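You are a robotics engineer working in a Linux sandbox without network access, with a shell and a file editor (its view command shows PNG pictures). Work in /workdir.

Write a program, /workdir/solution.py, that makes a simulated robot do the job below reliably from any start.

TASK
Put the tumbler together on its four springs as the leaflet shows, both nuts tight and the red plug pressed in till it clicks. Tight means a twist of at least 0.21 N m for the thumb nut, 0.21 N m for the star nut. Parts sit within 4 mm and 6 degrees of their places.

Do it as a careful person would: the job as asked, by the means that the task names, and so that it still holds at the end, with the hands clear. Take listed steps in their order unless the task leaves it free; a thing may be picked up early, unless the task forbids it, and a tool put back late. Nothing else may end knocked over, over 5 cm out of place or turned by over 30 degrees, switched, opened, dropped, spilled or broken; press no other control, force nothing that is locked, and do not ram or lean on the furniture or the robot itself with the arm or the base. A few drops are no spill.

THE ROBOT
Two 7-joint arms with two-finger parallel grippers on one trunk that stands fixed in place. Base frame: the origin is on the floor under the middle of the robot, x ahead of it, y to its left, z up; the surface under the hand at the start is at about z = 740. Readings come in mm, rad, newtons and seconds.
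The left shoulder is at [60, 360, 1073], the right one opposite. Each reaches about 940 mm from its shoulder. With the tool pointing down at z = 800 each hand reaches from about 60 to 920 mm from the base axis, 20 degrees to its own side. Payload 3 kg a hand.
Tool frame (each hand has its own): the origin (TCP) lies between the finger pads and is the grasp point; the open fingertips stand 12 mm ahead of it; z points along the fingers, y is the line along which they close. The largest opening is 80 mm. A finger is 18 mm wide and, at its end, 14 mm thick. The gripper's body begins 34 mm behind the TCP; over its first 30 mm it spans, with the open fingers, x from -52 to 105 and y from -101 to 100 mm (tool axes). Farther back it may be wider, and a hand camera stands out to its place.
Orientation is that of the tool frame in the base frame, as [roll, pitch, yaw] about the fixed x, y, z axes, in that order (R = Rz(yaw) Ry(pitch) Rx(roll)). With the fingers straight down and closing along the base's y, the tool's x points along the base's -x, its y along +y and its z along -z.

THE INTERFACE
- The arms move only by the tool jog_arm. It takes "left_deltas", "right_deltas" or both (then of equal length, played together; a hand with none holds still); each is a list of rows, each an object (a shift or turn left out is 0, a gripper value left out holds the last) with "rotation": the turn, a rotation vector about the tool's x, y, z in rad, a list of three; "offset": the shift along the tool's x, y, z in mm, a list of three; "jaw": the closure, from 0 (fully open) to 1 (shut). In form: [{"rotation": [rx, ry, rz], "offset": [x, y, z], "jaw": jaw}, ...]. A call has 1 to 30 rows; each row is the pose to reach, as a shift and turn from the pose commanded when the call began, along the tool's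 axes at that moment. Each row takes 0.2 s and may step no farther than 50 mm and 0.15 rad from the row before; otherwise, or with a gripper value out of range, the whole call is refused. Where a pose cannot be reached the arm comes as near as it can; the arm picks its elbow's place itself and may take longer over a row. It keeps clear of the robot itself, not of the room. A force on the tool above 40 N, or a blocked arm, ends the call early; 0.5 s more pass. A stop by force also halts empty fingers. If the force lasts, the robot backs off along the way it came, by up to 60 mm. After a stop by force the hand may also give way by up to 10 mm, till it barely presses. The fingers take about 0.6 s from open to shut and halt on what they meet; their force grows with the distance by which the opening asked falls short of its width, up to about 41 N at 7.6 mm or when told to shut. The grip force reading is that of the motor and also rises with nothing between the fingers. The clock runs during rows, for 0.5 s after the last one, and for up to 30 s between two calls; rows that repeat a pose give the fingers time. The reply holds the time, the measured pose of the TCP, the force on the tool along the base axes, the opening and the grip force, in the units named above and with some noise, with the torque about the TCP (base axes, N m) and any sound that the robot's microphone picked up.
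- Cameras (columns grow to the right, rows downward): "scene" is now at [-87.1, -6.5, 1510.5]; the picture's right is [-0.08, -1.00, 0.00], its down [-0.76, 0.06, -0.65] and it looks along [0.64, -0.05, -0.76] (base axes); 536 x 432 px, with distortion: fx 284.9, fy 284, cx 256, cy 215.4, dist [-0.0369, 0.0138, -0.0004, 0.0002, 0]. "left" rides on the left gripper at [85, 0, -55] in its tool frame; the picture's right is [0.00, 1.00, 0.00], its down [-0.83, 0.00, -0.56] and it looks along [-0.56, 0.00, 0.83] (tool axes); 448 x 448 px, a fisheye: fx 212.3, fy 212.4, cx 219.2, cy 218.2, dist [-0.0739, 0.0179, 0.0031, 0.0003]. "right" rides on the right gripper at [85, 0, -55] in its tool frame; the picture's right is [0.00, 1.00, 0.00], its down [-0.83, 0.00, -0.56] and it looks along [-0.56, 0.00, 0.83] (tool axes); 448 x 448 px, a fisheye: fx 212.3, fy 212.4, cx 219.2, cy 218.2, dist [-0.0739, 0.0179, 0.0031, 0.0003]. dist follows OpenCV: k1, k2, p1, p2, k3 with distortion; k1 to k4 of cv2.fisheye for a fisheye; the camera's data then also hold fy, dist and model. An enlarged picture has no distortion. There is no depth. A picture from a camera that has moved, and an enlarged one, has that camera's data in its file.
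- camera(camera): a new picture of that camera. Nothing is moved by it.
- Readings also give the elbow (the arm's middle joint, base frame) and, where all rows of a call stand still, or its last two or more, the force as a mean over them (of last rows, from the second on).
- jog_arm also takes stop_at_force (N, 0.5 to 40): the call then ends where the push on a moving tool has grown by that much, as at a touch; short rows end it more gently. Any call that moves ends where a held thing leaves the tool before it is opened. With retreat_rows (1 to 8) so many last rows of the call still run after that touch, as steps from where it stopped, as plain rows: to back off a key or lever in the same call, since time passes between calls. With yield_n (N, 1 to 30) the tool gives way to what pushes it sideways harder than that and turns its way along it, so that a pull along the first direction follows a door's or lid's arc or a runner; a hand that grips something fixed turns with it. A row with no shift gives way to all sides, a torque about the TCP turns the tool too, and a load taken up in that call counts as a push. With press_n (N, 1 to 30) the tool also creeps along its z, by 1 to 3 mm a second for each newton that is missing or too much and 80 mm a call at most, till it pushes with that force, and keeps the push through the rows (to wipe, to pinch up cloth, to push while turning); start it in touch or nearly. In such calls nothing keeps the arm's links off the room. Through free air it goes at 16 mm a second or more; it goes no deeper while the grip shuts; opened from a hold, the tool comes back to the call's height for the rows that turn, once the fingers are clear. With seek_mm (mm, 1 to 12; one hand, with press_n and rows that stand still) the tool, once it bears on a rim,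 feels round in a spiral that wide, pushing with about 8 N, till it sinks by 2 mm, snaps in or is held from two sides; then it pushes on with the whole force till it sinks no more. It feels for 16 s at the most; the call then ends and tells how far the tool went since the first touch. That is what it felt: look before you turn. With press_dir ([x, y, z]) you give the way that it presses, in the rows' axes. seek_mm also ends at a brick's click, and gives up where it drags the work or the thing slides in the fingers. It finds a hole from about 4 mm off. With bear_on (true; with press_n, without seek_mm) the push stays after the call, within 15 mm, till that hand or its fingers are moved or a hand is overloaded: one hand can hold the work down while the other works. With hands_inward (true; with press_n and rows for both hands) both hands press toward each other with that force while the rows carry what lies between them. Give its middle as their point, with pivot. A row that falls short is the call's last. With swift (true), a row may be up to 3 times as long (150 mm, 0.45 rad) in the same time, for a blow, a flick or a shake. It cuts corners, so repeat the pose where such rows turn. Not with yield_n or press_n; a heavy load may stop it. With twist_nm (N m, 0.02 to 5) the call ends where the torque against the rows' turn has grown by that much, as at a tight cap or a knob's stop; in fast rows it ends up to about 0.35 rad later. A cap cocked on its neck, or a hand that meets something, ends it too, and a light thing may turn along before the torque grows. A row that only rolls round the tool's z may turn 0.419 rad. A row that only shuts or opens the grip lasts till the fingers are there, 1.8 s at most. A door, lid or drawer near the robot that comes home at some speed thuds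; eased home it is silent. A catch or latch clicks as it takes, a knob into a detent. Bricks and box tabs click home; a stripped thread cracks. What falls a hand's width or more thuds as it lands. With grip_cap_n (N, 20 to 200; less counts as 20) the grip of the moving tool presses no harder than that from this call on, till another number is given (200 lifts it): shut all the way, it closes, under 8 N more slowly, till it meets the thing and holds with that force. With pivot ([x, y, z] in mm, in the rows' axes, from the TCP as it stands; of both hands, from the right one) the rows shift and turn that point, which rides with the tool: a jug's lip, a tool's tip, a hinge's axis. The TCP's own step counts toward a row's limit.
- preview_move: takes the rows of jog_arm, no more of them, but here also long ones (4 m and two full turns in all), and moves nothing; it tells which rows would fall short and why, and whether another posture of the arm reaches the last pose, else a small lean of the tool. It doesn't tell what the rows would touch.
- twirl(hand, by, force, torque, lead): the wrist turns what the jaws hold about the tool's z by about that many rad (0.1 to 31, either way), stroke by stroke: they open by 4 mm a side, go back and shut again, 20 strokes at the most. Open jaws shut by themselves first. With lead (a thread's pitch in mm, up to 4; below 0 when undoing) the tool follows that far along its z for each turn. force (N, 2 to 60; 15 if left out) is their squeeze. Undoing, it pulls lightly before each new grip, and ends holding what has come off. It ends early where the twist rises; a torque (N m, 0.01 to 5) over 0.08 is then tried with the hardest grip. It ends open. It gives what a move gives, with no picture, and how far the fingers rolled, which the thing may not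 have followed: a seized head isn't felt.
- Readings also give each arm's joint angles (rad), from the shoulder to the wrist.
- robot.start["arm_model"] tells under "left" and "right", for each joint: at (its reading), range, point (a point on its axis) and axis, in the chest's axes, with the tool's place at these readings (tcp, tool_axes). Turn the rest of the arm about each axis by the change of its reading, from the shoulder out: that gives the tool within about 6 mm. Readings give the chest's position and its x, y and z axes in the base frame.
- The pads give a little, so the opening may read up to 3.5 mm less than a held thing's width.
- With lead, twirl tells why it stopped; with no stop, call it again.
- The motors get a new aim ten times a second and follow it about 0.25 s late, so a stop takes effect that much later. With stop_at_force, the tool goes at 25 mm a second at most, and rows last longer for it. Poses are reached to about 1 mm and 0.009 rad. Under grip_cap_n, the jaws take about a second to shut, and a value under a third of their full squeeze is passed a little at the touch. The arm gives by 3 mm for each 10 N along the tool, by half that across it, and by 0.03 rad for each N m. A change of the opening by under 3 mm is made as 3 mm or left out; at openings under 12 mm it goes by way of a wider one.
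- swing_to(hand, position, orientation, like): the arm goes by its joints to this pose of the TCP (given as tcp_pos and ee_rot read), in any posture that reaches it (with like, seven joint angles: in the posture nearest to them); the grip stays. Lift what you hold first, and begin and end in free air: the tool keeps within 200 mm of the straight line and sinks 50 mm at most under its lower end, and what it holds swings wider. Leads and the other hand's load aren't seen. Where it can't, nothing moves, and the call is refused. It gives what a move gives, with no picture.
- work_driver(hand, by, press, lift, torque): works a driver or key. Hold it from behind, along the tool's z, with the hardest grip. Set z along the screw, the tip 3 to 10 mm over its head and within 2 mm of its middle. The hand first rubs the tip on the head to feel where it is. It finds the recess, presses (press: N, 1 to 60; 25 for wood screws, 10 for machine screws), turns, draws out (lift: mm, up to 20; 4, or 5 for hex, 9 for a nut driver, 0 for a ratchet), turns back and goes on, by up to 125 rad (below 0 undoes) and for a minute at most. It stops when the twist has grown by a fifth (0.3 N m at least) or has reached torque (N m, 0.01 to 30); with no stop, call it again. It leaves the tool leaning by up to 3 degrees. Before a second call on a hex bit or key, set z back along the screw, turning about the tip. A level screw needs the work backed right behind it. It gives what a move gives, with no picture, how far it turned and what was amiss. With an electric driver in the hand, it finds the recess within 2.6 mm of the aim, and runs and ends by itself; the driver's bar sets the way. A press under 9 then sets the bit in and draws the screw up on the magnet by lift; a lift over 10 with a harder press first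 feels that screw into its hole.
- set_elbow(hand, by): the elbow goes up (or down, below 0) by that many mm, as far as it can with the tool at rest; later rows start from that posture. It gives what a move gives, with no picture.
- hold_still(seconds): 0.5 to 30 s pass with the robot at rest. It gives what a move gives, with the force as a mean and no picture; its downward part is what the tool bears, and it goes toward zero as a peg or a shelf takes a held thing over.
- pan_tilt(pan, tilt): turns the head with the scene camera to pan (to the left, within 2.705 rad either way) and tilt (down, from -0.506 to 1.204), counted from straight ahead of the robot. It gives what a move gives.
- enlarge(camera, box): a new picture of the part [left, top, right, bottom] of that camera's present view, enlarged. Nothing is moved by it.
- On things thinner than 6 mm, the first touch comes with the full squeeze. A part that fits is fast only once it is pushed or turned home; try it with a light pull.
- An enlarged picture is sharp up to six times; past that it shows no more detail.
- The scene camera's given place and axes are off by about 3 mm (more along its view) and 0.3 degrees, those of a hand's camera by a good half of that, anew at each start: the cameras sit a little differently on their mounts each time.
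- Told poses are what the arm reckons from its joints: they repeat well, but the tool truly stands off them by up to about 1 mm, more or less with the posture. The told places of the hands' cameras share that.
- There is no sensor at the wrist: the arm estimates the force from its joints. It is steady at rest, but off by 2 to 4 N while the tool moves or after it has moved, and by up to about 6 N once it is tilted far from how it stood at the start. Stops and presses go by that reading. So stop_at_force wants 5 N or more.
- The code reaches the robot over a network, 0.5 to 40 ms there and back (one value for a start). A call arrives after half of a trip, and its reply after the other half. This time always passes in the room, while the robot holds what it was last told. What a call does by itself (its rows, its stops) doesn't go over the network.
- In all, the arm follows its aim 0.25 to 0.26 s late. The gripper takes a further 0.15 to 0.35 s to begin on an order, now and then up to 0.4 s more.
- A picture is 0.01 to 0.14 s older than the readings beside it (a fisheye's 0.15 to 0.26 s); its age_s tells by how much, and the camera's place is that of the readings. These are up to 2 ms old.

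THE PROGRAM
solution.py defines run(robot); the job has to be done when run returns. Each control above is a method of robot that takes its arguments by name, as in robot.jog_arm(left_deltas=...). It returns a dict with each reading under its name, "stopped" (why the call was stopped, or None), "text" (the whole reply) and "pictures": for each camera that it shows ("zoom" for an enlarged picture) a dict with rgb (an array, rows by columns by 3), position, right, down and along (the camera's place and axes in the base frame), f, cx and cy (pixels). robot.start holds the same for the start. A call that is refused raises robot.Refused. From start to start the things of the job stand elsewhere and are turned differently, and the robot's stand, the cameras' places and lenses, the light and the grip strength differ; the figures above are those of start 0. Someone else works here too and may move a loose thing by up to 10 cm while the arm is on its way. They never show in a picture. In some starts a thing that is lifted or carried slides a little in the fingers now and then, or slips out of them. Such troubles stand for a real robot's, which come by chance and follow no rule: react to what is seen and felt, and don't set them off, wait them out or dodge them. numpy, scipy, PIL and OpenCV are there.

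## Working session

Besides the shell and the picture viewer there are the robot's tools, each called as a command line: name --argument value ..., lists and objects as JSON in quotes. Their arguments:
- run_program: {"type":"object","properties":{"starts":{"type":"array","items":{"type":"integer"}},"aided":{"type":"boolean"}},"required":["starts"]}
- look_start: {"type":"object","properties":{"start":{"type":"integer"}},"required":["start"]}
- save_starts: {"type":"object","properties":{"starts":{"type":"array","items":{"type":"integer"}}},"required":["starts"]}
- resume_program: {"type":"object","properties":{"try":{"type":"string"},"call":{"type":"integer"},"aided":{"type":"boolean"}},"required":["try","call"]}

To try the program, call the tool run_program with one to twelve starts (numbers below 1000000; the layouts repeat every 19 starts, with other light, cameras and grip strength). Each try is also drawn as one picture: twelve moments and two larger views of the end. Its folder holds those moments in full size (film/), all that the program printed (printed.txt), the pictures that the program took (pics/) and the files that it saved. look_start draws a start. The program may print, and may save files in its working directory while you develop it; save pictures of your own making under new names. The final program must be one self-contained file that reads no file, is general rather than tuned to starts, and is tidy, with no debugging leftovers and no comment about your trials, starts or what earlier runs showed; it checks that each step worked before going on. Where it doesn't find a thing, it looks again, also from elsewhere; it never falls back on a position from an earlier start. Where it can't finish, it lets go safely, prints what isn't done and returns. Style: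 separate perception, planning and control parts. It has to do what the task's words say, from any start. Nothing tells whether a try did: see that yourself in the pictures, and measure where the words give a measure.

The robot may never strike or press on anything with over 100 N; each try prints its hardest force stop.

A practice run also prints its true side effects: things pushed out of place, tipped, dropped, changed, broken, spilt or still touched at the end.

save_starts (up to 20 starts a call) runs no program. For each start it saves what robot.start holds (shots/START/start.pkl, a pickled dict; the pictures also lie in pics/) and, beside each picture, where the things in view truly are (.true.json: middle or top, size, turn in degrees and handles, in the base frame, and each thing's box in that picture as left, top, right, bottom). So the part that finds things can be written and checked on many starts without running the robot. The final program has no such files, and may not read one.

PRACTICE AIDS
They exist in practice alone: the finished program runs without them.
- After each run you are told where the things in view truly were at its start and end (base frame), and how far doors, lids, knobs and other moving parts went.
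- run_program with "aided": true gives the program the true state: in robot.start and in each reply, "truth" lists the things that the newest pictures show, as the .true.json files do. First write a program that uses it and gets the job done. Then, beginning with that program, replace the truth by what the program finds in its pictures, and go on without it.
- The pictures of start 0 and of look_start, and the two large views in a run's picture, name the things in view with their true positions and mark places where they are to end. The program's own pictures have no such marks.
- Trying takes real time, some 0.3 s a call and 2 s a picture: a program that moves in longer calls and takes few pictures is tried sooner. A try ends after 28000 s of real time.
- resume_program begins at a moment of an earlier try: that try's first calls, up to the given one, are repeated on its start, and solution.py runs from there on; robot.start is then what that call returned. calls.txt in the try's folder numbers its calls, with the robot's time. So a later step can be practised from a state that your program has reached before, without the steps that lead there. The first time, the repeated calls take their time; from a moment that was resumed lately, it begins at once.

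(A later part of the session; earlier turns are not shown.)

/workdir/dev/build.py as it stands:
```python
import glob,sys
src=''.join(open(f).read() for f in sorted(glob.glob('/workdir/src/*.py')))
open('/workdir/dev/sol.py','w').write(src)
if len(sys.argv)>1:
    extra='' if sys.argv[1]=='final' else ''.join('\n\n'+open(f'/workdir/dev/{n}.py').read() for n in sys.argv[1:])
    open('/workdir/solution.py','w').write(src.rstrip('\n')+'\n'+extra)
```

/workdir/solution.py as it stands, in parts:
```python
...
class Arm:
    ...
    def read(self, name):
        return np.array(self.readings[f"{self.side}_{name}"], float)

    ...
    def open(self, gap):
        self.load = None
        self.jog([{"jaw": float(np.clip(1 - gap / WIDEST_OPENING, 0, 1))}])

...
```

run_program --starts '[47,48,49,50,51,52,53,54,55,56,57,58]' --aided true

```text
start 47: the program ran to its end; ended at 165 s after 197 calls; force stops 0; side effects: none; picture: runs/028_start47/film.png
truly, at the start (base frame, mm): tumbler base middle [590.0, -75.0, 776.0], turned -90.0 degrees; coil spring middle [720.0, -76.0, 755.0], turned -61.0 degrees; coil spring middle [705.0, -20.0, 755.0], turned 106.0 degrees; coil spring middle [489.0, -130.0, 755.0], turned 156.0 degrees; coil spring middle [708.0, -271.0, 755.0], turned -16.0 degrees; shaker plate middle [707.0, 104.0, 796.0], turned -85.0 degrees; tumbler bowl middle [479.0, 130.0, 770.0], turned 154.0 degrees; clamp washer middle [744.0, -215.0, 744.0], turned -96.0 degrees; tumbler lid middle [375.0, -257.0, 751.0], turned -106.0 degrees; rubber washer middle [556.0, -243.0, 744.0], turned -83.0 degrees; thumb nut middle [615.0, -256.0, 747.0], turned 10.0 degrees; star nut middle [801.0, -423.0, 749.0], turned -6.0 degrees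; filler plug middle [759.0, -359.0, 749.0], turned 178.0 degrees; copper fan pendant middle [505.0, 275.0, 770.0], turned -90.0 degrees; black fan pendant middle [541.0, 275.0, 770.0], turned -90.0 degrees; gold fan pendant middle [577.0, 275.0, 770.0], turned -90.0 degrees
truly, at the end (base frame, mm): tumbler base middle [590.0, -75.0, 776.0], turned -90.0 degrees; coil spring middle [720.0, -76.0, 755.0], turned -61.0 degrees; coil spring middle [705.0, -20.0, 755.0], turned 106.0 degrees; coil spring middle [489.0, -130.0, 755.0], turned 156.0 degrees; coil spring middle [708.0, -271.0, 755.0], turned -16.0 degrees; shaker plate middle [707.0, 104.0, 796.0], turned -85.0 degrees; tumbler bowl middle [479.0, 130.0, 770.0], turned 154.0 degrees; clamp washer middle [744.0, -215.0, 744.0], turned -96.0 degrees; tumbler lid middle [375.0, -257.0, 751.0], turned -106.0 degrees; rubber washer middle [556.0, -243.0, 744.0], turned -83.0 degrees; thumb nut middle [615.0, -256.0, 747.0], turned 10.0 degrees; star nut middle [801.0, -423.0, 749.0], turned -6.0 degrees; filler plug middle [760.0, -358.0, 749.0], turned 152.0 degrees; cloth middle [596.0, -517.0, 756.0], its own corners [[549.0, -610.0, 752.0], [600.0, -599.0, 755.0], [592.0, -410.0, 741.0], [530.0, -503.0, 741.0]], 28% lying open; leaflet middle [894.0, -75.0, 873.0], turned -90.0 degrees; leaflet middle [819.0, -670.0, 873.0], turned -90.0 degrees
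filler plug  . . . . .

start 48: the program ran to its end; ended at 161 s after 197 calls; force stops 0; side effects: none; picture: runs/028_start48/film.png
truly, at the start (base frame, mm): tumbler base middle [640.0, -75.0, 776.0], turned -90.0 degrees; coil spring middle [529.0, -27.0, 755.0], turned -9.0 degrees; coil spring middle [791.0, -270.0, 755.0], turned 3.0 degrees; coil spring middle [796.0, -216.0, 755.0], turned -57.0 degrees; coil spring middle [574.0, -295.0, 755.0], turned -8.0 degrees; shaker plate middle [771.0, 108.0, 796.0], turned -90.0 degrees; tumbler bowl middle [589.0, 114.0, 770.0], turned 30.0 degrees; clamp washer middle [857.0, -347.0, 744.0], turned 113.0 degrees; tumbler lid middle [427.0, -189.0, 751.0], turned -108.0 degrees; rubber washer middle [586.0, -251.0, 744.0], turned -73.0 degrees; thumb nut middle [798.0, -49.0, 747.0], turned 75.0 degrees; star nut middle [797.0, -104.0, 749.0], turned 167.0 degrees; filler plug middle [624.0, -194.0, 749.0], turned 10.0 degrees; copper fan pendant middle [663.0, 275.0, 770.0], turned -90.0 degrees; gold fan pendant middle [627.0, 275.0, 770.0], turned -90.0 degrees; black fan pendant middle [699.0, 275.0, 770.0], turned -90.0 degrees
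truly, at the end (base frame, mm): tumbler base middle [640.0, -75.0, 776.0], turned -90.0 degrees; coil spring middle [529.0, -27.0, 755.0], turned -9.0 degrees; coil spring middle [791.0, -270.0, 755.0], turned 3.0 degrees; coil spring middle [796.0, -216.0, 755.0], turned -57.0 degrees; coil spring middle [574.0, -295.0, 755.0], turned -8.0 degrees; shaker plate middle [771.0, 108.0, 796.0], turned -90.0 degrees; tumbler bowl middle [589.0, 114.0, 770.0], turned 30.0 degrees; clamp washer middle [857.0, -347.0, 744.0], turned 113.0 degrees; tumbler lid middle [427.0, -189.0, 751.0], turned -108.0 degrees; rubber washer middle [586.0, -251.0, 744.0], turned -73.0 degrees; thumb nut middle [798.0, -49.0, 747.0], turned 75.0 degrees; star nut middle [797.0, -104.0, 749.0], turned 167.0 degrees; filler plug middle [624.0, -193.0, 749.0], turned 8.0 degrees; copper fan pendant middle [663.0, 275.0, 770.0], turned -90.0 degrees; gold fan pendant middle [627.0, 275.0, 770.0], turned -90.0 degrees; black fan pendant middle [699.0, 275.0, 770.0], turned -90.0 degrees
filler plug  . . . . .

start 49: the program ran to its end; ended at 165 s after 197 calls; force stops 0; side effects: none; picture: runs/028_start49/film.png
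truly, at the start (base frame, mm): tumbler base middle [685.0, 36.0, 776.0], turned -96.0 degrees; coil spring middle [747.0, -165.0, 755.0], turned 69.0 degrees; coil spring middle [803.0, 294.0, 755.0], turned -8.0 degrees; coil spring middle [819.0, 73.0, 755.0], turned 40.0 degrees; coil spring middle [806.0, -114.0, 755.0], turned -163.0 degrees; shaker plate middle [825.0, 200.0, 796.0], turned -90.0 degrees; tumbler bowl middle [624.0, 236.0, 770.0], turned -166.0 degrees; clamp washer middle [767.0, -323.0, 744.0], turned 96.0 degrees; tumbler lid middle [492.0, -144.0, 751.0], turned -124.0 degrees; rubber washer middle [697.0, -74.0, 744.0], turned 128.0 degrees; thumb nut middle [624.0, -125.0, 747.0], turned -85.0 degrees; star nut middle [796.0, -40.0, 749.0], turned 8.0 degrees; filler plug middle [796.0, -176.0, 749.0], turned 177.0 degrees; copper fan pendant middle [605.0, 375.0, 770.0], turned -90.0 degrees; black fan pendant middle [641.0, 375.0, 770.0], turned -90.0 degrees; gold fan pendant middle [677.0, 375.0, 770.0], turned -90.0 degrees
truly, at the end (base frame, mm): tumbler base middle [685.0, 36.0, 776.0], turned -96.0 degrees; coil spring middle [747.0, -165.0, 755.0], turned 69.0 degrees; coil spring middle [803.0, 294.0, 755.0], turned -8.0 degrees; coil spring middle [819.0, 73.0, 755.0], turned 40.0 degrees; coil spring middle [806.0, -114.0, 755.0], turned -163.0 degrees; shaker plate middle [825.0, 200.0, 796.0], turned -90.0 degrees; tumbler bowl middle [624.0, 236.0, 770.0], turned -166.0 degrees; clamp washer middle [767.0, -323.0, 744.0], turned 81.0 degrees; tumbler lid middle [492.0, -144.0, 751.0], turned -124.0 degrees; rubber washer middle [697.0, -74.0, 744.0], turned 128.0 degrees; thumb nut middle [624.0, -125.0, 747.0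], turned -85.0 degrees; star nut middle [796.0, -40.0, 749.0], turned 8.0 degrees; filler plug middle [796.0, -176.0, 749.0], turned 177.0 degrees; cloth middle [696.0, -414.0, 755.0], its own corners [[650.0, -510.0, 755.0], [699.0, -500.0, 755.0], [699.0, -297.0, 741.0], [631.0, -406.0, 741.0]], 30% lying open; leaflet middle [919.0, -570.0, 873.0], turned -90.0 degrees; copper fan pendant middle [605.0, 375.0, 770.0], turned -90.0 degrees
clamp washer  . . . . .

start 50: the program ran to its end; ended at 158 s after 197 calls; force stops 0; side effects: none; picture: runs/028_start50/film.png
truly, at the start (base frame, mm): tumbler base middle [606.0, -46.0, 776.0], turned -97.0 degrees; coil spring middle [705.0, 101.0, 755.0], turned 7.0 degrees; coil spring middle [598.0, 133.0, 755.0], turned -34.0 degrees; coil spring middle [715.0, -41.0, 755.0], turned -55.0 degrees; coil spring middle [712.0, -280.0, 755.0], turned -152.0 degrees; shaker plate middle [713.0, 195.0, 796.0], turned -82.0 degrees; tumbler bowl middle [478.0, 154.0, 770.0], turned 89.0 degrees; clamp washer middle [779.0, -369.0, 744.0], turned 104.0 degrees; tumbler lid middle [539.0, -216.0, 751.0], turned -90.0 degrees; rubber washer middle [634.0, 80.0, 744.0], turned 9.0 degrees; thumb nut middle [412.0, -28.0, 747.0], turned 177.0 degrees; star nut middle [685.0, -216.0, 749.0], turned -86.0 degrees; filler plug middle [568.0, -340.0, 749.0], turned -47.0 degrees; copper fan pendant middle [613.0, 325.0, 770.0], turned -90.0 degrees; black fan pendant middle [649.0, 325.0, 770.0], turned -90.0 degrees; gold fan pendant middle [577.0, 325.0, 770.0], turned -90.0 degrees
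truly, at the end (base frame, mm): tumbler base middle [606.0, -46.0, 776.0], turned -97.0 degrees; coil spring middle [705.0, 101.0, 755.0], turned 7.0 degrees; coil spring middle [598.0, 133.0, 755.0], turned -34.0 degrees; coil spring middle [715.0, -41.0, 755.0], turned -55.0 degrees; coil spring middle [712.0, -280.0, 755.0], turned -152.0 degrees; shaker plate middle [713.0, 195.0, 796.0], turned -82.0 degrees; tumbler bowl middle [478.0, 154.0, 770.0], turned 89.0 degrees; clamp washer middle [779.0, -369.0, 744.0], turned 104.0 degrees; tumbler lid middle [539.0, -216.0, 751.0], turned -90.0 degrees; rubber washer middle [634.0, 80.0, 744.0], turned 9.0 degrees; thumb nut middle [412.0, -28.0, 747.0], turned 177.0 degrees; star nut middle [685.0, -216.0, 749.0], turned -86.0 degrees; filler plug middle [568.0, -340.0, 749.0], turned -50.0 degrees; cloth middle [597.0, -466.0, 756.0], its own corners [[549.0, -560.0, 752.0], [600.0, -550.0, 755.0], [603.0, -353.0, 741.0], [531.0, -454.0, 741.0]], 29% lying open; copper fan pendant middle [613.0, 325.0, 770.0], turned -90.0 degrees; black fan pendant middle [649.0, 325.0, 770.0], turned -90.0 degrees
filler plug  . . . . .

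start 51: the program ran to its end; ended at 159 s after 197 calls; force stops 0; side effects: none; picture: runs/028_start51/film.png
truly, at the start (base frame, mm): tumbler base middle [590.0, 25.0, 776.0], turned -90.0 degrees; coil spring middle [609.0, 221.0, 755.0], turned -1.0 degrees; coil spring middle [732.0, -103.0, 755.0], turned -173.0 degrees; coil spring middle [599.0, 168.0, 755.0], turned 11.0 degrees; coil spring middle [689.0, -108.0, 755.0], turned -61.0 degrees; shaker plate middle [712.0, 237.0, 796.0], turned -99.0 degrees; tumbler bowl middle [462.0, 205.0, 770.0], turned 175.0 degrees; clamp washer middle [698.0, -227.0, 744.0], turned 169.0 degrees; tumbler lid middle [531.0, -160.0, 751.0], turned 110.0 degrees; rubber washer middle [654.0, -165.0, 744.0], turned 107.0 degrees; thumb nut middle [445.0, 55.0, 747.0], turned -62.0 degrees; star nut middle [719.0, -51.0, 749.0], turned -153.0 degrees; filler plug middle [481.0, -13.0, 749.0], turned -34.0 degrees; black fan pendant middle [541.0, 375.0, 770.0], turned -90.0 degrees; copper fan pendant middle [505.0, 375.0, 770.0], turned -90.0 degrees; gold fan pendant middle [577.0, 375.0, 770.0], turned -90.0 degrees
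truly, at the end (base frame, mm): tumbler base middle [590.0, 25.0, 776.0], turned -90.0 degrees; coil spring middle [609.0, 221.0, 755.0], turned -1.0 degrees; coil spring middle [732.0, -103.0, 755.0], turned -173.0 degrees; coil spring middle [599.0, 168.0, 755.0], turned 11.0 degrees; coil spring middle [689.0, -108.0, 755.0], turned -61.0 degrees; shaker plate middle [712.0, 237.0, 796.0], turned -99.0 degrees; tumbler bowl middle [462.0, 205.0, 770.0], turned 175.0 degrees; clamp washer middle [695.0, -227.0, 744.0], turned 171.0 degrees; tumbler lid middle [531.0, -160.0, 751.0], turned 110.0 degrees; rubber washer middle [654.0, -165.0, 744.0], turned 107.0 degrees; thumb nut middle [445.0, 55.0, 747.0], turned -62.0 degrees; star nut middle [719.0, -51.0, 749.0], turned -153.0 degrees; filler plug middle [481.0, -13.0, 749.0], turned -34.0 degrees; cloth middle [596.0, -417.0, 756.0], its own corners [[549.0, -510.0, 752.0], [600.0, -499.0, 755.0], [592.0, -310.0, 741.0], [530.0, -403.0, 741.0]], 28% lying open; leaflet middle [896.0, 14.0, 873.0], turned -91.0 degrees; black fan pendant middle [541.0, 375.0, 770.0], turned -90.0 degrees
clamp washer  . . . . .

start 52: the program ran to its end; ended at 134 s after 161 calls; force stops 0; side effects: none; picture: runs/028_start52/film.png
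truly, at the start (base frame, mm): tumbler base middle [584.0, -42.0, 776.0], turned -88.0 degrees; coil spring middle [463.0, -15.0, 755.0], turned -38.0 degrees; coil spring middle [652.0, -152.0, 755.0], turned -42.0 degrees; coil spring middle [401.0, -83.0, 755.0], turned 159.0 degrees; coil spring middle [747.0, -75.0, 755.0], turned -108.0 degrees; shaker plate middle [704.0, 167.0, 796.0], turned -109.0 degrees; tumbler bowl middle [442.0, 172.0, 770.0], turned 153.0 degrees; clamp washer middle [698.0, -29.0, 744.0], turned -179.0 degrees; tumbler lid middle [380.0, -205.0, 751.0], turned 94.0 degrees; rubber washer middle [791.0, -282.0, 744.0], turned -166.0 degrees; thumb nut middle [571.0, -153.0, 747.0], turned 152.0 degrees; star nut middle [755.0, -362.0, 749.0], turned 171.0 degrees; filler plug middle [718.0, -250.0, 749.0], turned 154.0 degrees; cloth middle [596.0, -467.0, 756.0], its own corners [[549.0, -560.0, 752.0], [600.0, -549.0, 755.0], [592.0, -360.0, 741.0], [530.0, -453.0, 741.0]], 28% lying open; copper fan pendant middle [505.0, 325.0, 770.0], turned -90.0 degrees; black fan pendant middle [541.0, 325.0, 770.0], turned -90.0 degrees
truly, at the end (base frame, mm): tumbler base middle [584.0, -42.0, 776.0], turned -88.0 degrees; coil spring middle [463.0, -15.0, 755.0], turned -38.0 degrees; coil spring middle [652.0, -152.0, 755.0], turned -42.0 degrees; coil spring middle [401.0, -83.0, 755.0], turned 159.0 degrees; coil spring middle [747.0, -75.0, 755.0], turned -108.0 degrees; shaker plate middle [704.0, 167.0, 796.0], turned -109.0 degrees; tumbler bowl middle [442.0, 172.0, 770.0], turned 153.0 degrees; clamp washer middle [698.0, -29.0, 744.0], turned -179.0 degrees; tumbler lid middle [380.0, -205.0, 751.0], turned 94.0 degrees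; rubber washer middle [791.0, -282.0, 744.0], turned -166.0 degrees; thumb nut middle [571.0, -153.0, 747.0], turned 152.0 degrees; star nut middle [757.0, -362.0, 749.0], turned 171.0 degrees; filler plug middle [718.0, -250.0, 749.0], turned 154.0 degrees; cloth middle [596.0, -467.0, 756.0], its own corners [[549.0, -560.0, 752.0], [600.0, -549.0, 755.0], [592.0, -360.0, 741.0], [530.0, -453.0, 741.0]], 28% lying open; leaflet middle [850.0, -622.0, 873.0], turned -97.0 degrees; copper fan pendant middle [505.0, 325.0, 770.0], turned -90.0 degrees
star nut  DROP@26/tilt0 . DROP@25/tilt0 . . . .

start 53: the program ran to its end; ended at 164 s after 197 calls; force stops 0; side effects: none; picture: runs/028_start53/film.png
truly, at the start (base frame, mm): tumbler base middle [580.0, -130.0, 776.0], turned -87.0 degrees; coil spring middle [713.0, -156.0, 755.0], turned 40.0 degrees; coil spring middle [588.0, -29.0, 755.0], turned -2.0 degrees; coil spring middle [693.0, -261.0, 755.0], turned 34.0 degrees; coil spring middle [757.0, -121.0, 755.0], turned -25.0 degrees; shaker plate middle [715.0, 40.0, 796.0], turned -94.0 degrees; tumbler bowl middle [464.0, 73.0, 770.0], turned -74.0 degrees; clamp washer middle [837.0, -428.0, 744.0], turned -128.0 degrees; tumbler lid middle [575.0, -331.0, 751.0], turned -98.0 degrees; rubber washer middle [433.0, -167.0, 744.0], turned 51.0 degrees; thumb nut middle [704.0, -309.0, 747.0], turned -4.0 degrees; star nut middle [739.0, -378.0, 749.0], turned 114.0 degrees; filler plug middle [728.0, -73.0, 749.0], turned -147.0 degrees; gold fan pendant middle [577.0, 225.0, 770.0], turned -90.0 degrees; copper fan pendant middle [613.0, 225.0, 770.0], turned -90.0 degrees; black fan pendant middle [541.0, 225.0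, 770.0], turned -90.0 degrees
truly, at the end (base frame, mm): tumbler base middle [580.0, -130.0, 776.0], turned -87.0 degrees; coil spring middle [713.0, -156.0, 755.0], turned 40.0 degrees; coil spring middle [588.0, -29.0, 755.0], turned -2.0 degrees; coil spring middle [693.0, -261.0, 755.0], turned 34.0 degrees; coil spring middle [757.0, -121.0, 755.0], turned -25.0 degrees; shaker plate middle [715.0, 40.0, 796.0], turned -94.0 degrees; tumbler bowl middle [464.0, 73.0, 770.0], turned -74.0 degrees; clamp washer middle [837.0, -428.0, 744.0], turned -128.0 degrees; tumbler lid middle [575.0, -331.0, 751.0], turned -98.0 degrees; rubber washer middle [433.0, -167.0, 744.0], turned 51.0 degrees; thumb nut middle [704.0, -309.0, 747.0], turned -4.0 degrees; star nut middle [742.0, -376.0, 749.0], turned 113.0 degrees; filler plug middle [728.0, -73.0, 749.0], turned -147.0 degrees; cloth middle [596.0, -567.0, 756.0], its own corners [[550.0, -660.0, 752.0], [600.0, -649.0, 755.0], [592.0, -460.0, 741.0], [530.0, -553.0, 741.0]], 28% lying open; leaflet middle [895.0, -125.0, 873.0], turned -90.0 degrees; gold fan pendant middle [577.0, 225.0, 770.0], turned -90.0 degrees
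star nut  . . . . .

start 54: the program ran to its end; ended at 162 s after 198 calls; force stops 0; side effects: none; picture: runs/028_start54/film.png
truly, at the start (base frame, mm): tumbler base middle [594.0, -102.0, 776.0], turned 87.0 degrees; coil spring middle [550.0, 76.0, 755.0], turned -138.0 degrees; coil spring middle [633.0, 200.0, 755.0], turned 13.0 degrees; coil spring middle [705.0, -221.0, 755.0], turned 150.0 degrees; coil spring middle [691.0, -278.0, 755.0], turned -20.0 degrees; shaker plate middle [709.0, 59.0, 796.0], turned 171.0 degrees; tumbler bowl middle [430.0, 112.0, 770.0], turned -67.0 degrees; clamp washer middle [427.0, -69.0, 744.0], turned 139.0 degrees; tumbler lid middle [469.0, -283.0, 751.0], turned -100.0 degrees; rubber washer middle [753.0, -96.0, 744.0], turned 156.0 degrees; thumb nut middle [748.0, -283.0, 747.0], turned -155.0 degrees; star nut middle [781.0, -363.0, 749.0], turned 115.0 degrees; filler plug middle [477.0, -130.0, 749.0], turned 82.0 degrees; copper fan pendant middle [505.0, 275.0, 770.0], turned -90.0 degrees; cloth middle [596.0, -517.0, 756.0], its own corners [[550.0, -610.0, 752.0], [600.0, -599.0, 755.0], [592.0, -410.0, 741.0], [530.0, -503.0, 741.0]], 28% lying open; black fan pendant middle [541.0, 275.0, 770.0], turned -90.0 degrees
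truly, at the end (base frame, mm): tumbler base middle [594.0, -102.0, 776.0], turned 87.0 degrees; coil spring middle [550.0, 76.0, 755.0], turned -138.0 degrees; coil spring middle [633.0, 200.0, 755.0], turned 13.0 degrees; coil spring middle [705.0, -221.0, 755.0], turned 150.0 degrees; coil spring middle [691.0, -278.0, 755.0], turned -20.0 degrees; shaker plate middle [709.0, 59.0, 796.0], turned 171.0 degrees; tumbler bowl middle [430.0, 112.0, 770.0], turned -67.0 degrees; clamp washer middle [427.0, -69.0, 744.0], turned 139.0 degrees; tumbler lid middle [469.0, -283.0, 751.0], turned -100.0 degrees; rubber washer middle [753.0, -96.0, 744.0], turned 156.0 degrees; thumb nut middle [748.0, -285.0, 747.0], turned -162.0 degrees; star nut middle [781.0, -363.0, 749.0], turned 115.0 degrees; filler plug middle [477.0, -130.0, 749.0], turned 82.0 degrees; leaflet middle [899.0, -67.0, 873.0], turned -91.0 degrees; cloth middle [596.0, -517.0, 756.0], its own corners [[550.0, -610.0, 752.0], [600.0, -599.0, 755.0], [592.0, -410.0, 741.0], [530.0, -503.0, 741.0]], 28% lying open; leaflet middle [819.0, -670.0, 873.0], turned -90.0 degrees
thumb nut  . . . . .

start 55: the program ran to its end; ended at 161 s after 197 calls; force stops 0; side effects: none; picture: runs/028_start55/film.png
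truly, at the start (base frame, mm): tumbler base middle [597.0, -19.0, 776.0], turned -94.0 degrees; coil spring middle [763.0, -194.0, 755.0], turned 114.0 degrees; coil spring middle [598.0, -158.0, 755.0], turned -165.0 degrees; coil spring middle [377.0, -94.0, 755.0], turned 132.0 degrees; coil spring middle [725.0, -19.0, 755.0], turned 41.0 degrees; shaker plate middle [642.0, 155.0, 796.0], turned 170.0 degrees; tumbler bowl middle [367.0, 131.0, 770.0], turned -109.0 degrees; clamp washer middle [713.0, -350.0, 744.0], turned 60.0 degrees; tumbler lid middle [393.0, -240.0, 751.0], turned -173.0 degrees; rubber washer middle [768.0, -47.0, 744.0], turned 96.0 degrees; thumb nut middle [443.0, -48.0, 747.0], turned 41.0 degrees; star nut middle [592.0, -256.0, 749.0], turned -90.0 degrees; filler plug middle [725.0, -132.0, 749.0], turned -91.0 degrees; gold fan pendant middle [577.0, 325.0, 770.0], turned -90.0 degrees; black fan pendant middle [541.0, 325.0, 770.0], turned -90.0 degrees; copper fan pendant middle [613.0, 325.0, 770.0], turned -90.0 degrees
truly, at the end (base frame, mm): tumbler base middle [597.0, -19.0, 776.0], turned -94.0 degrees; coil spring middle [763.0, -194.0, 755.0], turned 114.0 degrees; coil spring middle [598.0, -158.0, 755.0], turned -165.0 degrees; coil spring middle [377.0, -94.0, 755.0], turned 132.0 degrees; coil spring middle [725.0, -19.0, 755.0], turned 41.0 degrees; shaker plate middle [642.0, 155.0, 796.0], turned 170.0 degrees; tumbler bowl middle [367.0, 131.0, 770.0], turned -109.0 degrees; clamp washer middle [713.0, -349.0, 744.0], turned 59.0 degrees; tumbler lid middle [393.0, -240.0, 751.0], turned -173.0 degrees; rubber washer middle [768.0, -47.0, 744.0], turned 96.0 degrees; thumb nut middle [443.0, -48.0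, 747.0], turned 41.0 degrees; star nut middle [592.0, -256.0, 749.0], turned -90.0 degrees; filler plug middle [725.0, -132.0, 749.0], turned -91.0 degrees; cloth middle [596.0, -467.0, 756.0], its own corners [[549.0, -560.0, 752.0], [600.0, -549.0, 755.0], [592.0, -360.0, 741.0], [530.0, -453.0, 741.0]], 28% lying open; leaflet middle [819.0, -620.0, 873.0], turned -90.0 degrees; gold fan pendant middle [577.0, 325.0, 770.0], turned -90.0 degrees
clamp washer  . . . . .

start 56: the program ran to its end; ended at 160 s after 197 calls; force stops 0; side effects: none; picture: runs/028_start56/film.png
truly, at the start (base frame, mm): tumbler base middle [591.0, 45.0, 776.0], turned 158.0 degrees; coil spring middle [685.0, -88.0, 755.0], turned 49.0 degrees; coil spring middle [727.0, -97.0, 755.0], turned 91.0 degrees; coil spring middle [748.0, -14.0, 755.0], turned 138.0 degrees; coil spring middle [565.0, 221.0, 755.0], turned 162.0 degrees; shaker plate middle [680.0, 254.0, 796.0], turned -79.0 degrees; tumbler bowl middle [457.0, 270.0, 770.0], turned 3.0 degrees; clamp washer middle [369.0, -12.0, 744.0], turned -166.0 degrees; tumbler lid middle [519.0, -147.0, 751.0], turned -2.0 degrees; rubber washer middle [639.0, -141.0, 744.0], turned -9.0 degrees; thumb nut middle [461.0, -3.0, 747.0], turned 19.0 degrees; star nut middle [753.0, -202.0, 749.0], turned 13.0 degrees; filler plug middle [415.0, 120.0, 749.0], turned 53.0 degrees; gold fan pendant middle [577.0, 425.0, 770.0], turned -90.0 degrees; black fan pendant middle [541.0, 425.0, 770.0], turned -90.0 degrees; copper fan pendant middle [613.0, 425.0, 770.0], turned -90.0 degrees
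truly, at the end (base frame, mm): tumbler base middle [591.0, 45.0, 776.0], turned 158.0 degrees; coil spring middle [685.0, -88.0, 755.0], turned 49.0 degrees; coil spring middle [727.0, -97.0, 755.0], turned 91.0 degrees; coil spring middle [748.0, -14.0, 755.0], turned 138.0 degrees; coil spring middle [565.0, 221.0, 755.0], turned 162.0 degrees; shaker plate middle [680.0, 254.0, 796.0], turned -79.0 degrees; tumbler bowl middle [457.0, 270.0, 770.0], turned 3.0 degrees; clamp washer middle [369.0, -12.0, 744.0], turned -166.0 degrees; tumbler lid middle [519.0, -147.0, 751.0], turned -2.0 degrees; rubber washer middle [639.0, -141.0, 744.0], turned -9.0 degrees; thumb nut middle [461.0, -3.0, 747.0], turned 19.0 degrees; star nut middle [754.0, -200.0, 749.0], turned 15.0 degrees; filler plug middle [415.0, 120.0, 749.0], turned 53.0 degrees; cloth middle [596.0, -367.0, 756.0], its own corners [[550.0, -460.0, 752.0], [600.0, -449.0, 755.0], [592.0, -260.0, 741.0], [530.0, -353.0, 741.0]], 28% lying open; leaflet middle [899.0, 82.0, 873.0], turned -91.0 degrees; gold fan pendant middle [577.0, 425.0, 770.0], turned -90.0 degrees
star nut  . . . . .

start 57: the program ran to its end; ended at 161 s after 197 calls; force stops 0; side effects: none; picture: runs/028_start57/film.png
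truly, at the start (base frame, mm): tumbler base middle [539.0, -16.0, 776.0], turned -107.0 degrees; coil spring middle [377.0, 72.0, 755.0], turned 113.0 degrees; coil spring middle [346.0, -108.0, 755.0], turned 156.0 degrees; coil spring middle [669.0, -228.0, 755.0], turned 125.0 degrees; coil spring middle [641.0, -326.0, 755.0], turned -132.0 degrees; shaker plate middle [708.0, 68.0, 796.0], turned -100.0 degrees; tumbler bowl middle [555.0, 165.0, 770.0], turned -90.0 degrees; clamp washer middle [664.0, -106.0, 744.0], turned -64.0 degrees; tumbler lid middle [559.0, -217.0, 751.0], turned 179.0 degrees; rubber washer middle [730.0, -86.0, 744.0], turned -168.0 degrees; thumb nut middle [671.0, -167.0, 747.0], turned 42.0 degrees; star nut middle [768.0, -335.0, 749.0], turned -111.0 degrees; filler plug middle [405.0, -178.0, 749.0], turned 134.0 degrees; copper fan pendant middle [505.0, 325.0, 770.0], turned -90.0 degrees; black fan pendant middle [541.0, 325.0, 770.0], turned -90.0 degrees; gold fan pendant middle [577.0, 325.0, 770.0], turned -90.0 degrees
truly, at the end (base frame, mm): tumbler base middle [539.0, -16.0, 776.0], turned -107.0 degrees; coil spring middle [377.0, 72.0, 755.0], turned 113.0 degrees; coil spring middle [346.0, -108.0, 755.0], turned 156.0 degrees; coil spring middle [669.0, -228.0, 755.0], turned 125.0 degrees; coil spring middle [641.0, -326.0, 755.0], turned -132.0 degrees; shaker plate middle [708.0, 68.0, 796.0], turned -100.0 degrees; tumbler bowl middle [555.0, 165.0, 770.0], turned -90.0 degrees; clamp washer middle [664.0, -106.0, 744.0], turned -64.0 degrees; tumbler lid middle [559.0, -217.0, 751.0], turned 179.0 degrees; rubber washer middle [730.0, -86.0, 744.0], turned -168.0 degrees; thumb nut middle [671.0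, -167.0, 747.0], turned 42.0 degrees; star nut middle [768.0, -336.0, 749.0], turned -111.0 degrees; filler plug middle [405.0, -178.0, 749.0], turned 134.0 degrees; cloth middle [596.0, -467.0, 756.0], its own corners [[549.0, -560.0, 752.0], [600.0, -549.0, 755.0], [592.0, -360.0, 741.0], [530.0, -453.0, 741.0]], 28% lying open; leaflet middle [847.0, -644.0, 873.0], turned -97.0 degrees; copper fan pendant middle [505.0, 325.0, 770.0], turned -90.0 degrees
star nut  . . . . .

start 58: the program ran to its end; ended at 160 s after 197 calls; force stops 0; side effects: none; picture: runs/028_start58/film.png
truly, at the start (base frame, mm): tumbler base middle [629.0, -15.0, 776.0], turned 5.0 degrees; coil spring middle [701.0, -129.0, 755.0], turned -19.0 degrees; coil spring middle [753.0, -59.0, 755.0], turned -151.0 degrees; coil spring middle [753.0, 9.0, 755.0], turned -33.0 degrees; coil spring middle [724.0, -299.0, 755.0], turned -88.0 degrees; shaker plate middle [711.0, 166.0, 796.0], turned -98.0 degrees; tumbler bowl middle [389.0, 43.0, 770.0], turned 99.0 degrees; clamp washer middle [600.0, -140.0, 744.0], turned 7.0 degrees; tumbler lid middle [452.0, -211.0, 751.0], turned 55.0 degrees; rubber washer middle [896.0, -277.0, 744.0], turned -27.0 degrees; thumb nut middle [724.0, -188.0, 747.0], turned -67.0 degrees; star nut middle [634.0, -248.0, 749.0], turned 50.0 degrees; filler plug middle [366.0, -79.0, 749.0], turned -21.0 degrees; copper fan pendant middle [613.0, 325.0, 770.0], turned -90.0 degrees; gold fan pendant middle [577.0, 325.0, 770.0], turned -90.0 degrees; black fan pendant middle [649.0, 325.0, 770.0], turned -90.0 degrees
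truly, at the end (base frame, mm): tumbler base middle [629.0, -15.0, 776.0], turned 5.0 degrees; coil spring middle [701.0, -129.0, 755.0], turned -19.0 degrees; coil spring middle [753.0, -59.0, 755.0], turned -151.0 degrees; coil spring middle [753.0, 9.0, 755.0], turned -33.0 degrees; coil spring middle [724.0, -299.0, 755.0], turned -88.0 degrees; shaker plate middle [711.0, 166.0, 796.0], turned -98.0 degrees; tumbler bowl middle [389.0, 43.0, 770.0], turned 99.0 degrees; clamp washer middle [600.0, -140.0, 744.0], turned 7.0 degrees; tumbler lid middle [452.0, -211.0, 751.0], turned 55.0 degrees; rubber washer middle [896.0, -277.0, 744.0], turned -27.0 degrees; thumb nut middle [724.0, -188.0, 747.0], turned -67.0 degrees; star nut middle [634.0, -248.0, 749.0], turned 50.0 degrees; filler plug middle [366.0, -79.0, 749.0], turned -21.0 degrees; cloth middle [596.0, -467.0, 756.0], its own corners [[549.0, -560.0, 752.0], [600.0, -549.0, 755.0], [592.0, -360.0, 741.0], [530.0, -453.0, 741.0]], 28% lying open; copper fan pendant middle [613.0, 325.0, 770.0], turned -90.0 degrees; gold fan pendant middle [577.0, 325.0, 770.0], turned -90.0 degrees
star nut  . . . . .
```

```bash
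cd /workdir; cat runs/028_start52/log.txt | head -30; grep -n "left the tool" -r runs/028_start52/ | head; python dev/build.py debug; python -c "import ast;ast.parse(open('solution.py').read())"
```

```text
[ 755. -362.  789.    0.   -0.    2.] 0.0 [ -1.  -0. -40.] 0 171.0
[ 755. -362.  786.   -0.    0.    2.] 0.0 [  0.  -0. -37.] 0 171.0
[ 755. -362.  861.    0.   -0.    2.] 50.1 [  -0.   -0. -112.] 0 171.0
[ 755. -362.  773.   -0.   -0.    2.] 0.0 [ -0.  -0. -24.] 0 171.0
[ 754. -362.  785.    0.   -0.    2.] 0.0 [ -0.  -1. -36.] 0 171.0
[ 756. -363.  860.    0.   -0.    2.] 50.4 [  -0.   -1. -111.] 0 171.0
[ 755. -362.  761.   -0.    0.    2.] 31.1 [ -0.  -1. -11.] 0 171.0
[ 755. -362.  785.    0.   -0.    2.] 31.1 [ -0.  -0. -12.] 0 171.0
[ 754. -362.  890.   -0.    0.    2.] 31.1 [ -0.  -0. -12.] 0 171.0
[ 674. -363.  890.   -0.    0.    2.] 31.1 [ -1.  -0. -11.] 0 171.0
[ 754. -362.  890.   -0.    0.    2.] 31.1 [ -0.  -1. -12.] 0 171.0
[ 754. -362.  786.   -0.    0.    2.] 31.1 [ -1.  -0. -12.] 0 171.0
[ 754. -362.  860.   -0.    0.    2.] 50.1 [  -1.   -0. -112.] 0 171.0
[ 754. -362.  760.    0.    0.    2.] 31.1 [ -0.  -1. -11.] 0 171.0
[ 754. -362.  786.    0.    0.    2.] 31.1 [ -0.  -0. -12.] 0 171.0
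[ 754. -362.  890.    0.    0.    2.] 31.1 [ -1.  -0. -11.] 0 171.0
[ 675. -362.  890.    0.    0.    2.] 31.1 [ -1.  -0. -11.] 0 171.0
[ 755. -362.  890.    0.    0.    2.] 31.1 [  0.   0. -11.] 0 171.0
[ 755. -362.  785.    0.    0.    2.] 31.1 [ -0.   0. -11.] 0 171.0
[ 755. -362.  860.   -0.    0.    2.] 50.1 [  -1.   -1. -111.] 0 171.0
[ 756. -362.  761.    0.    0.    2.] 31.1 [ -0.  -0. -11.] 0 171.0
[ 756. -362.  785.    0.    0.    2.] 31.1 [ -0.  -0. -11.] 0 171.0
[ 755. -362.  890.    0.    0.    2.] 31.1 [ -1.  -0. -11.] 0 171.0
[ 676. -363.  890.    0.    0.    2.] 31.1 [ -0.  -0. -11.] 0 171.0
[ 756. -362.  890.    0.    0.    2.] 31.1 [ -0.   0. -11.] 0 171.0
[ 756. -361.  786.    0.    0.    2.] 31.1 [ -1.   0. -12.] 0 171.0
[ 755. -362.  860.   -0.   -0.    2.] 50.1 [  -1.   -1. -111.] 0 171.0
runs/028_start52/solution.py:817:        if self.load is not None and ("left the tool" in str(self.readings["stopped"])
```

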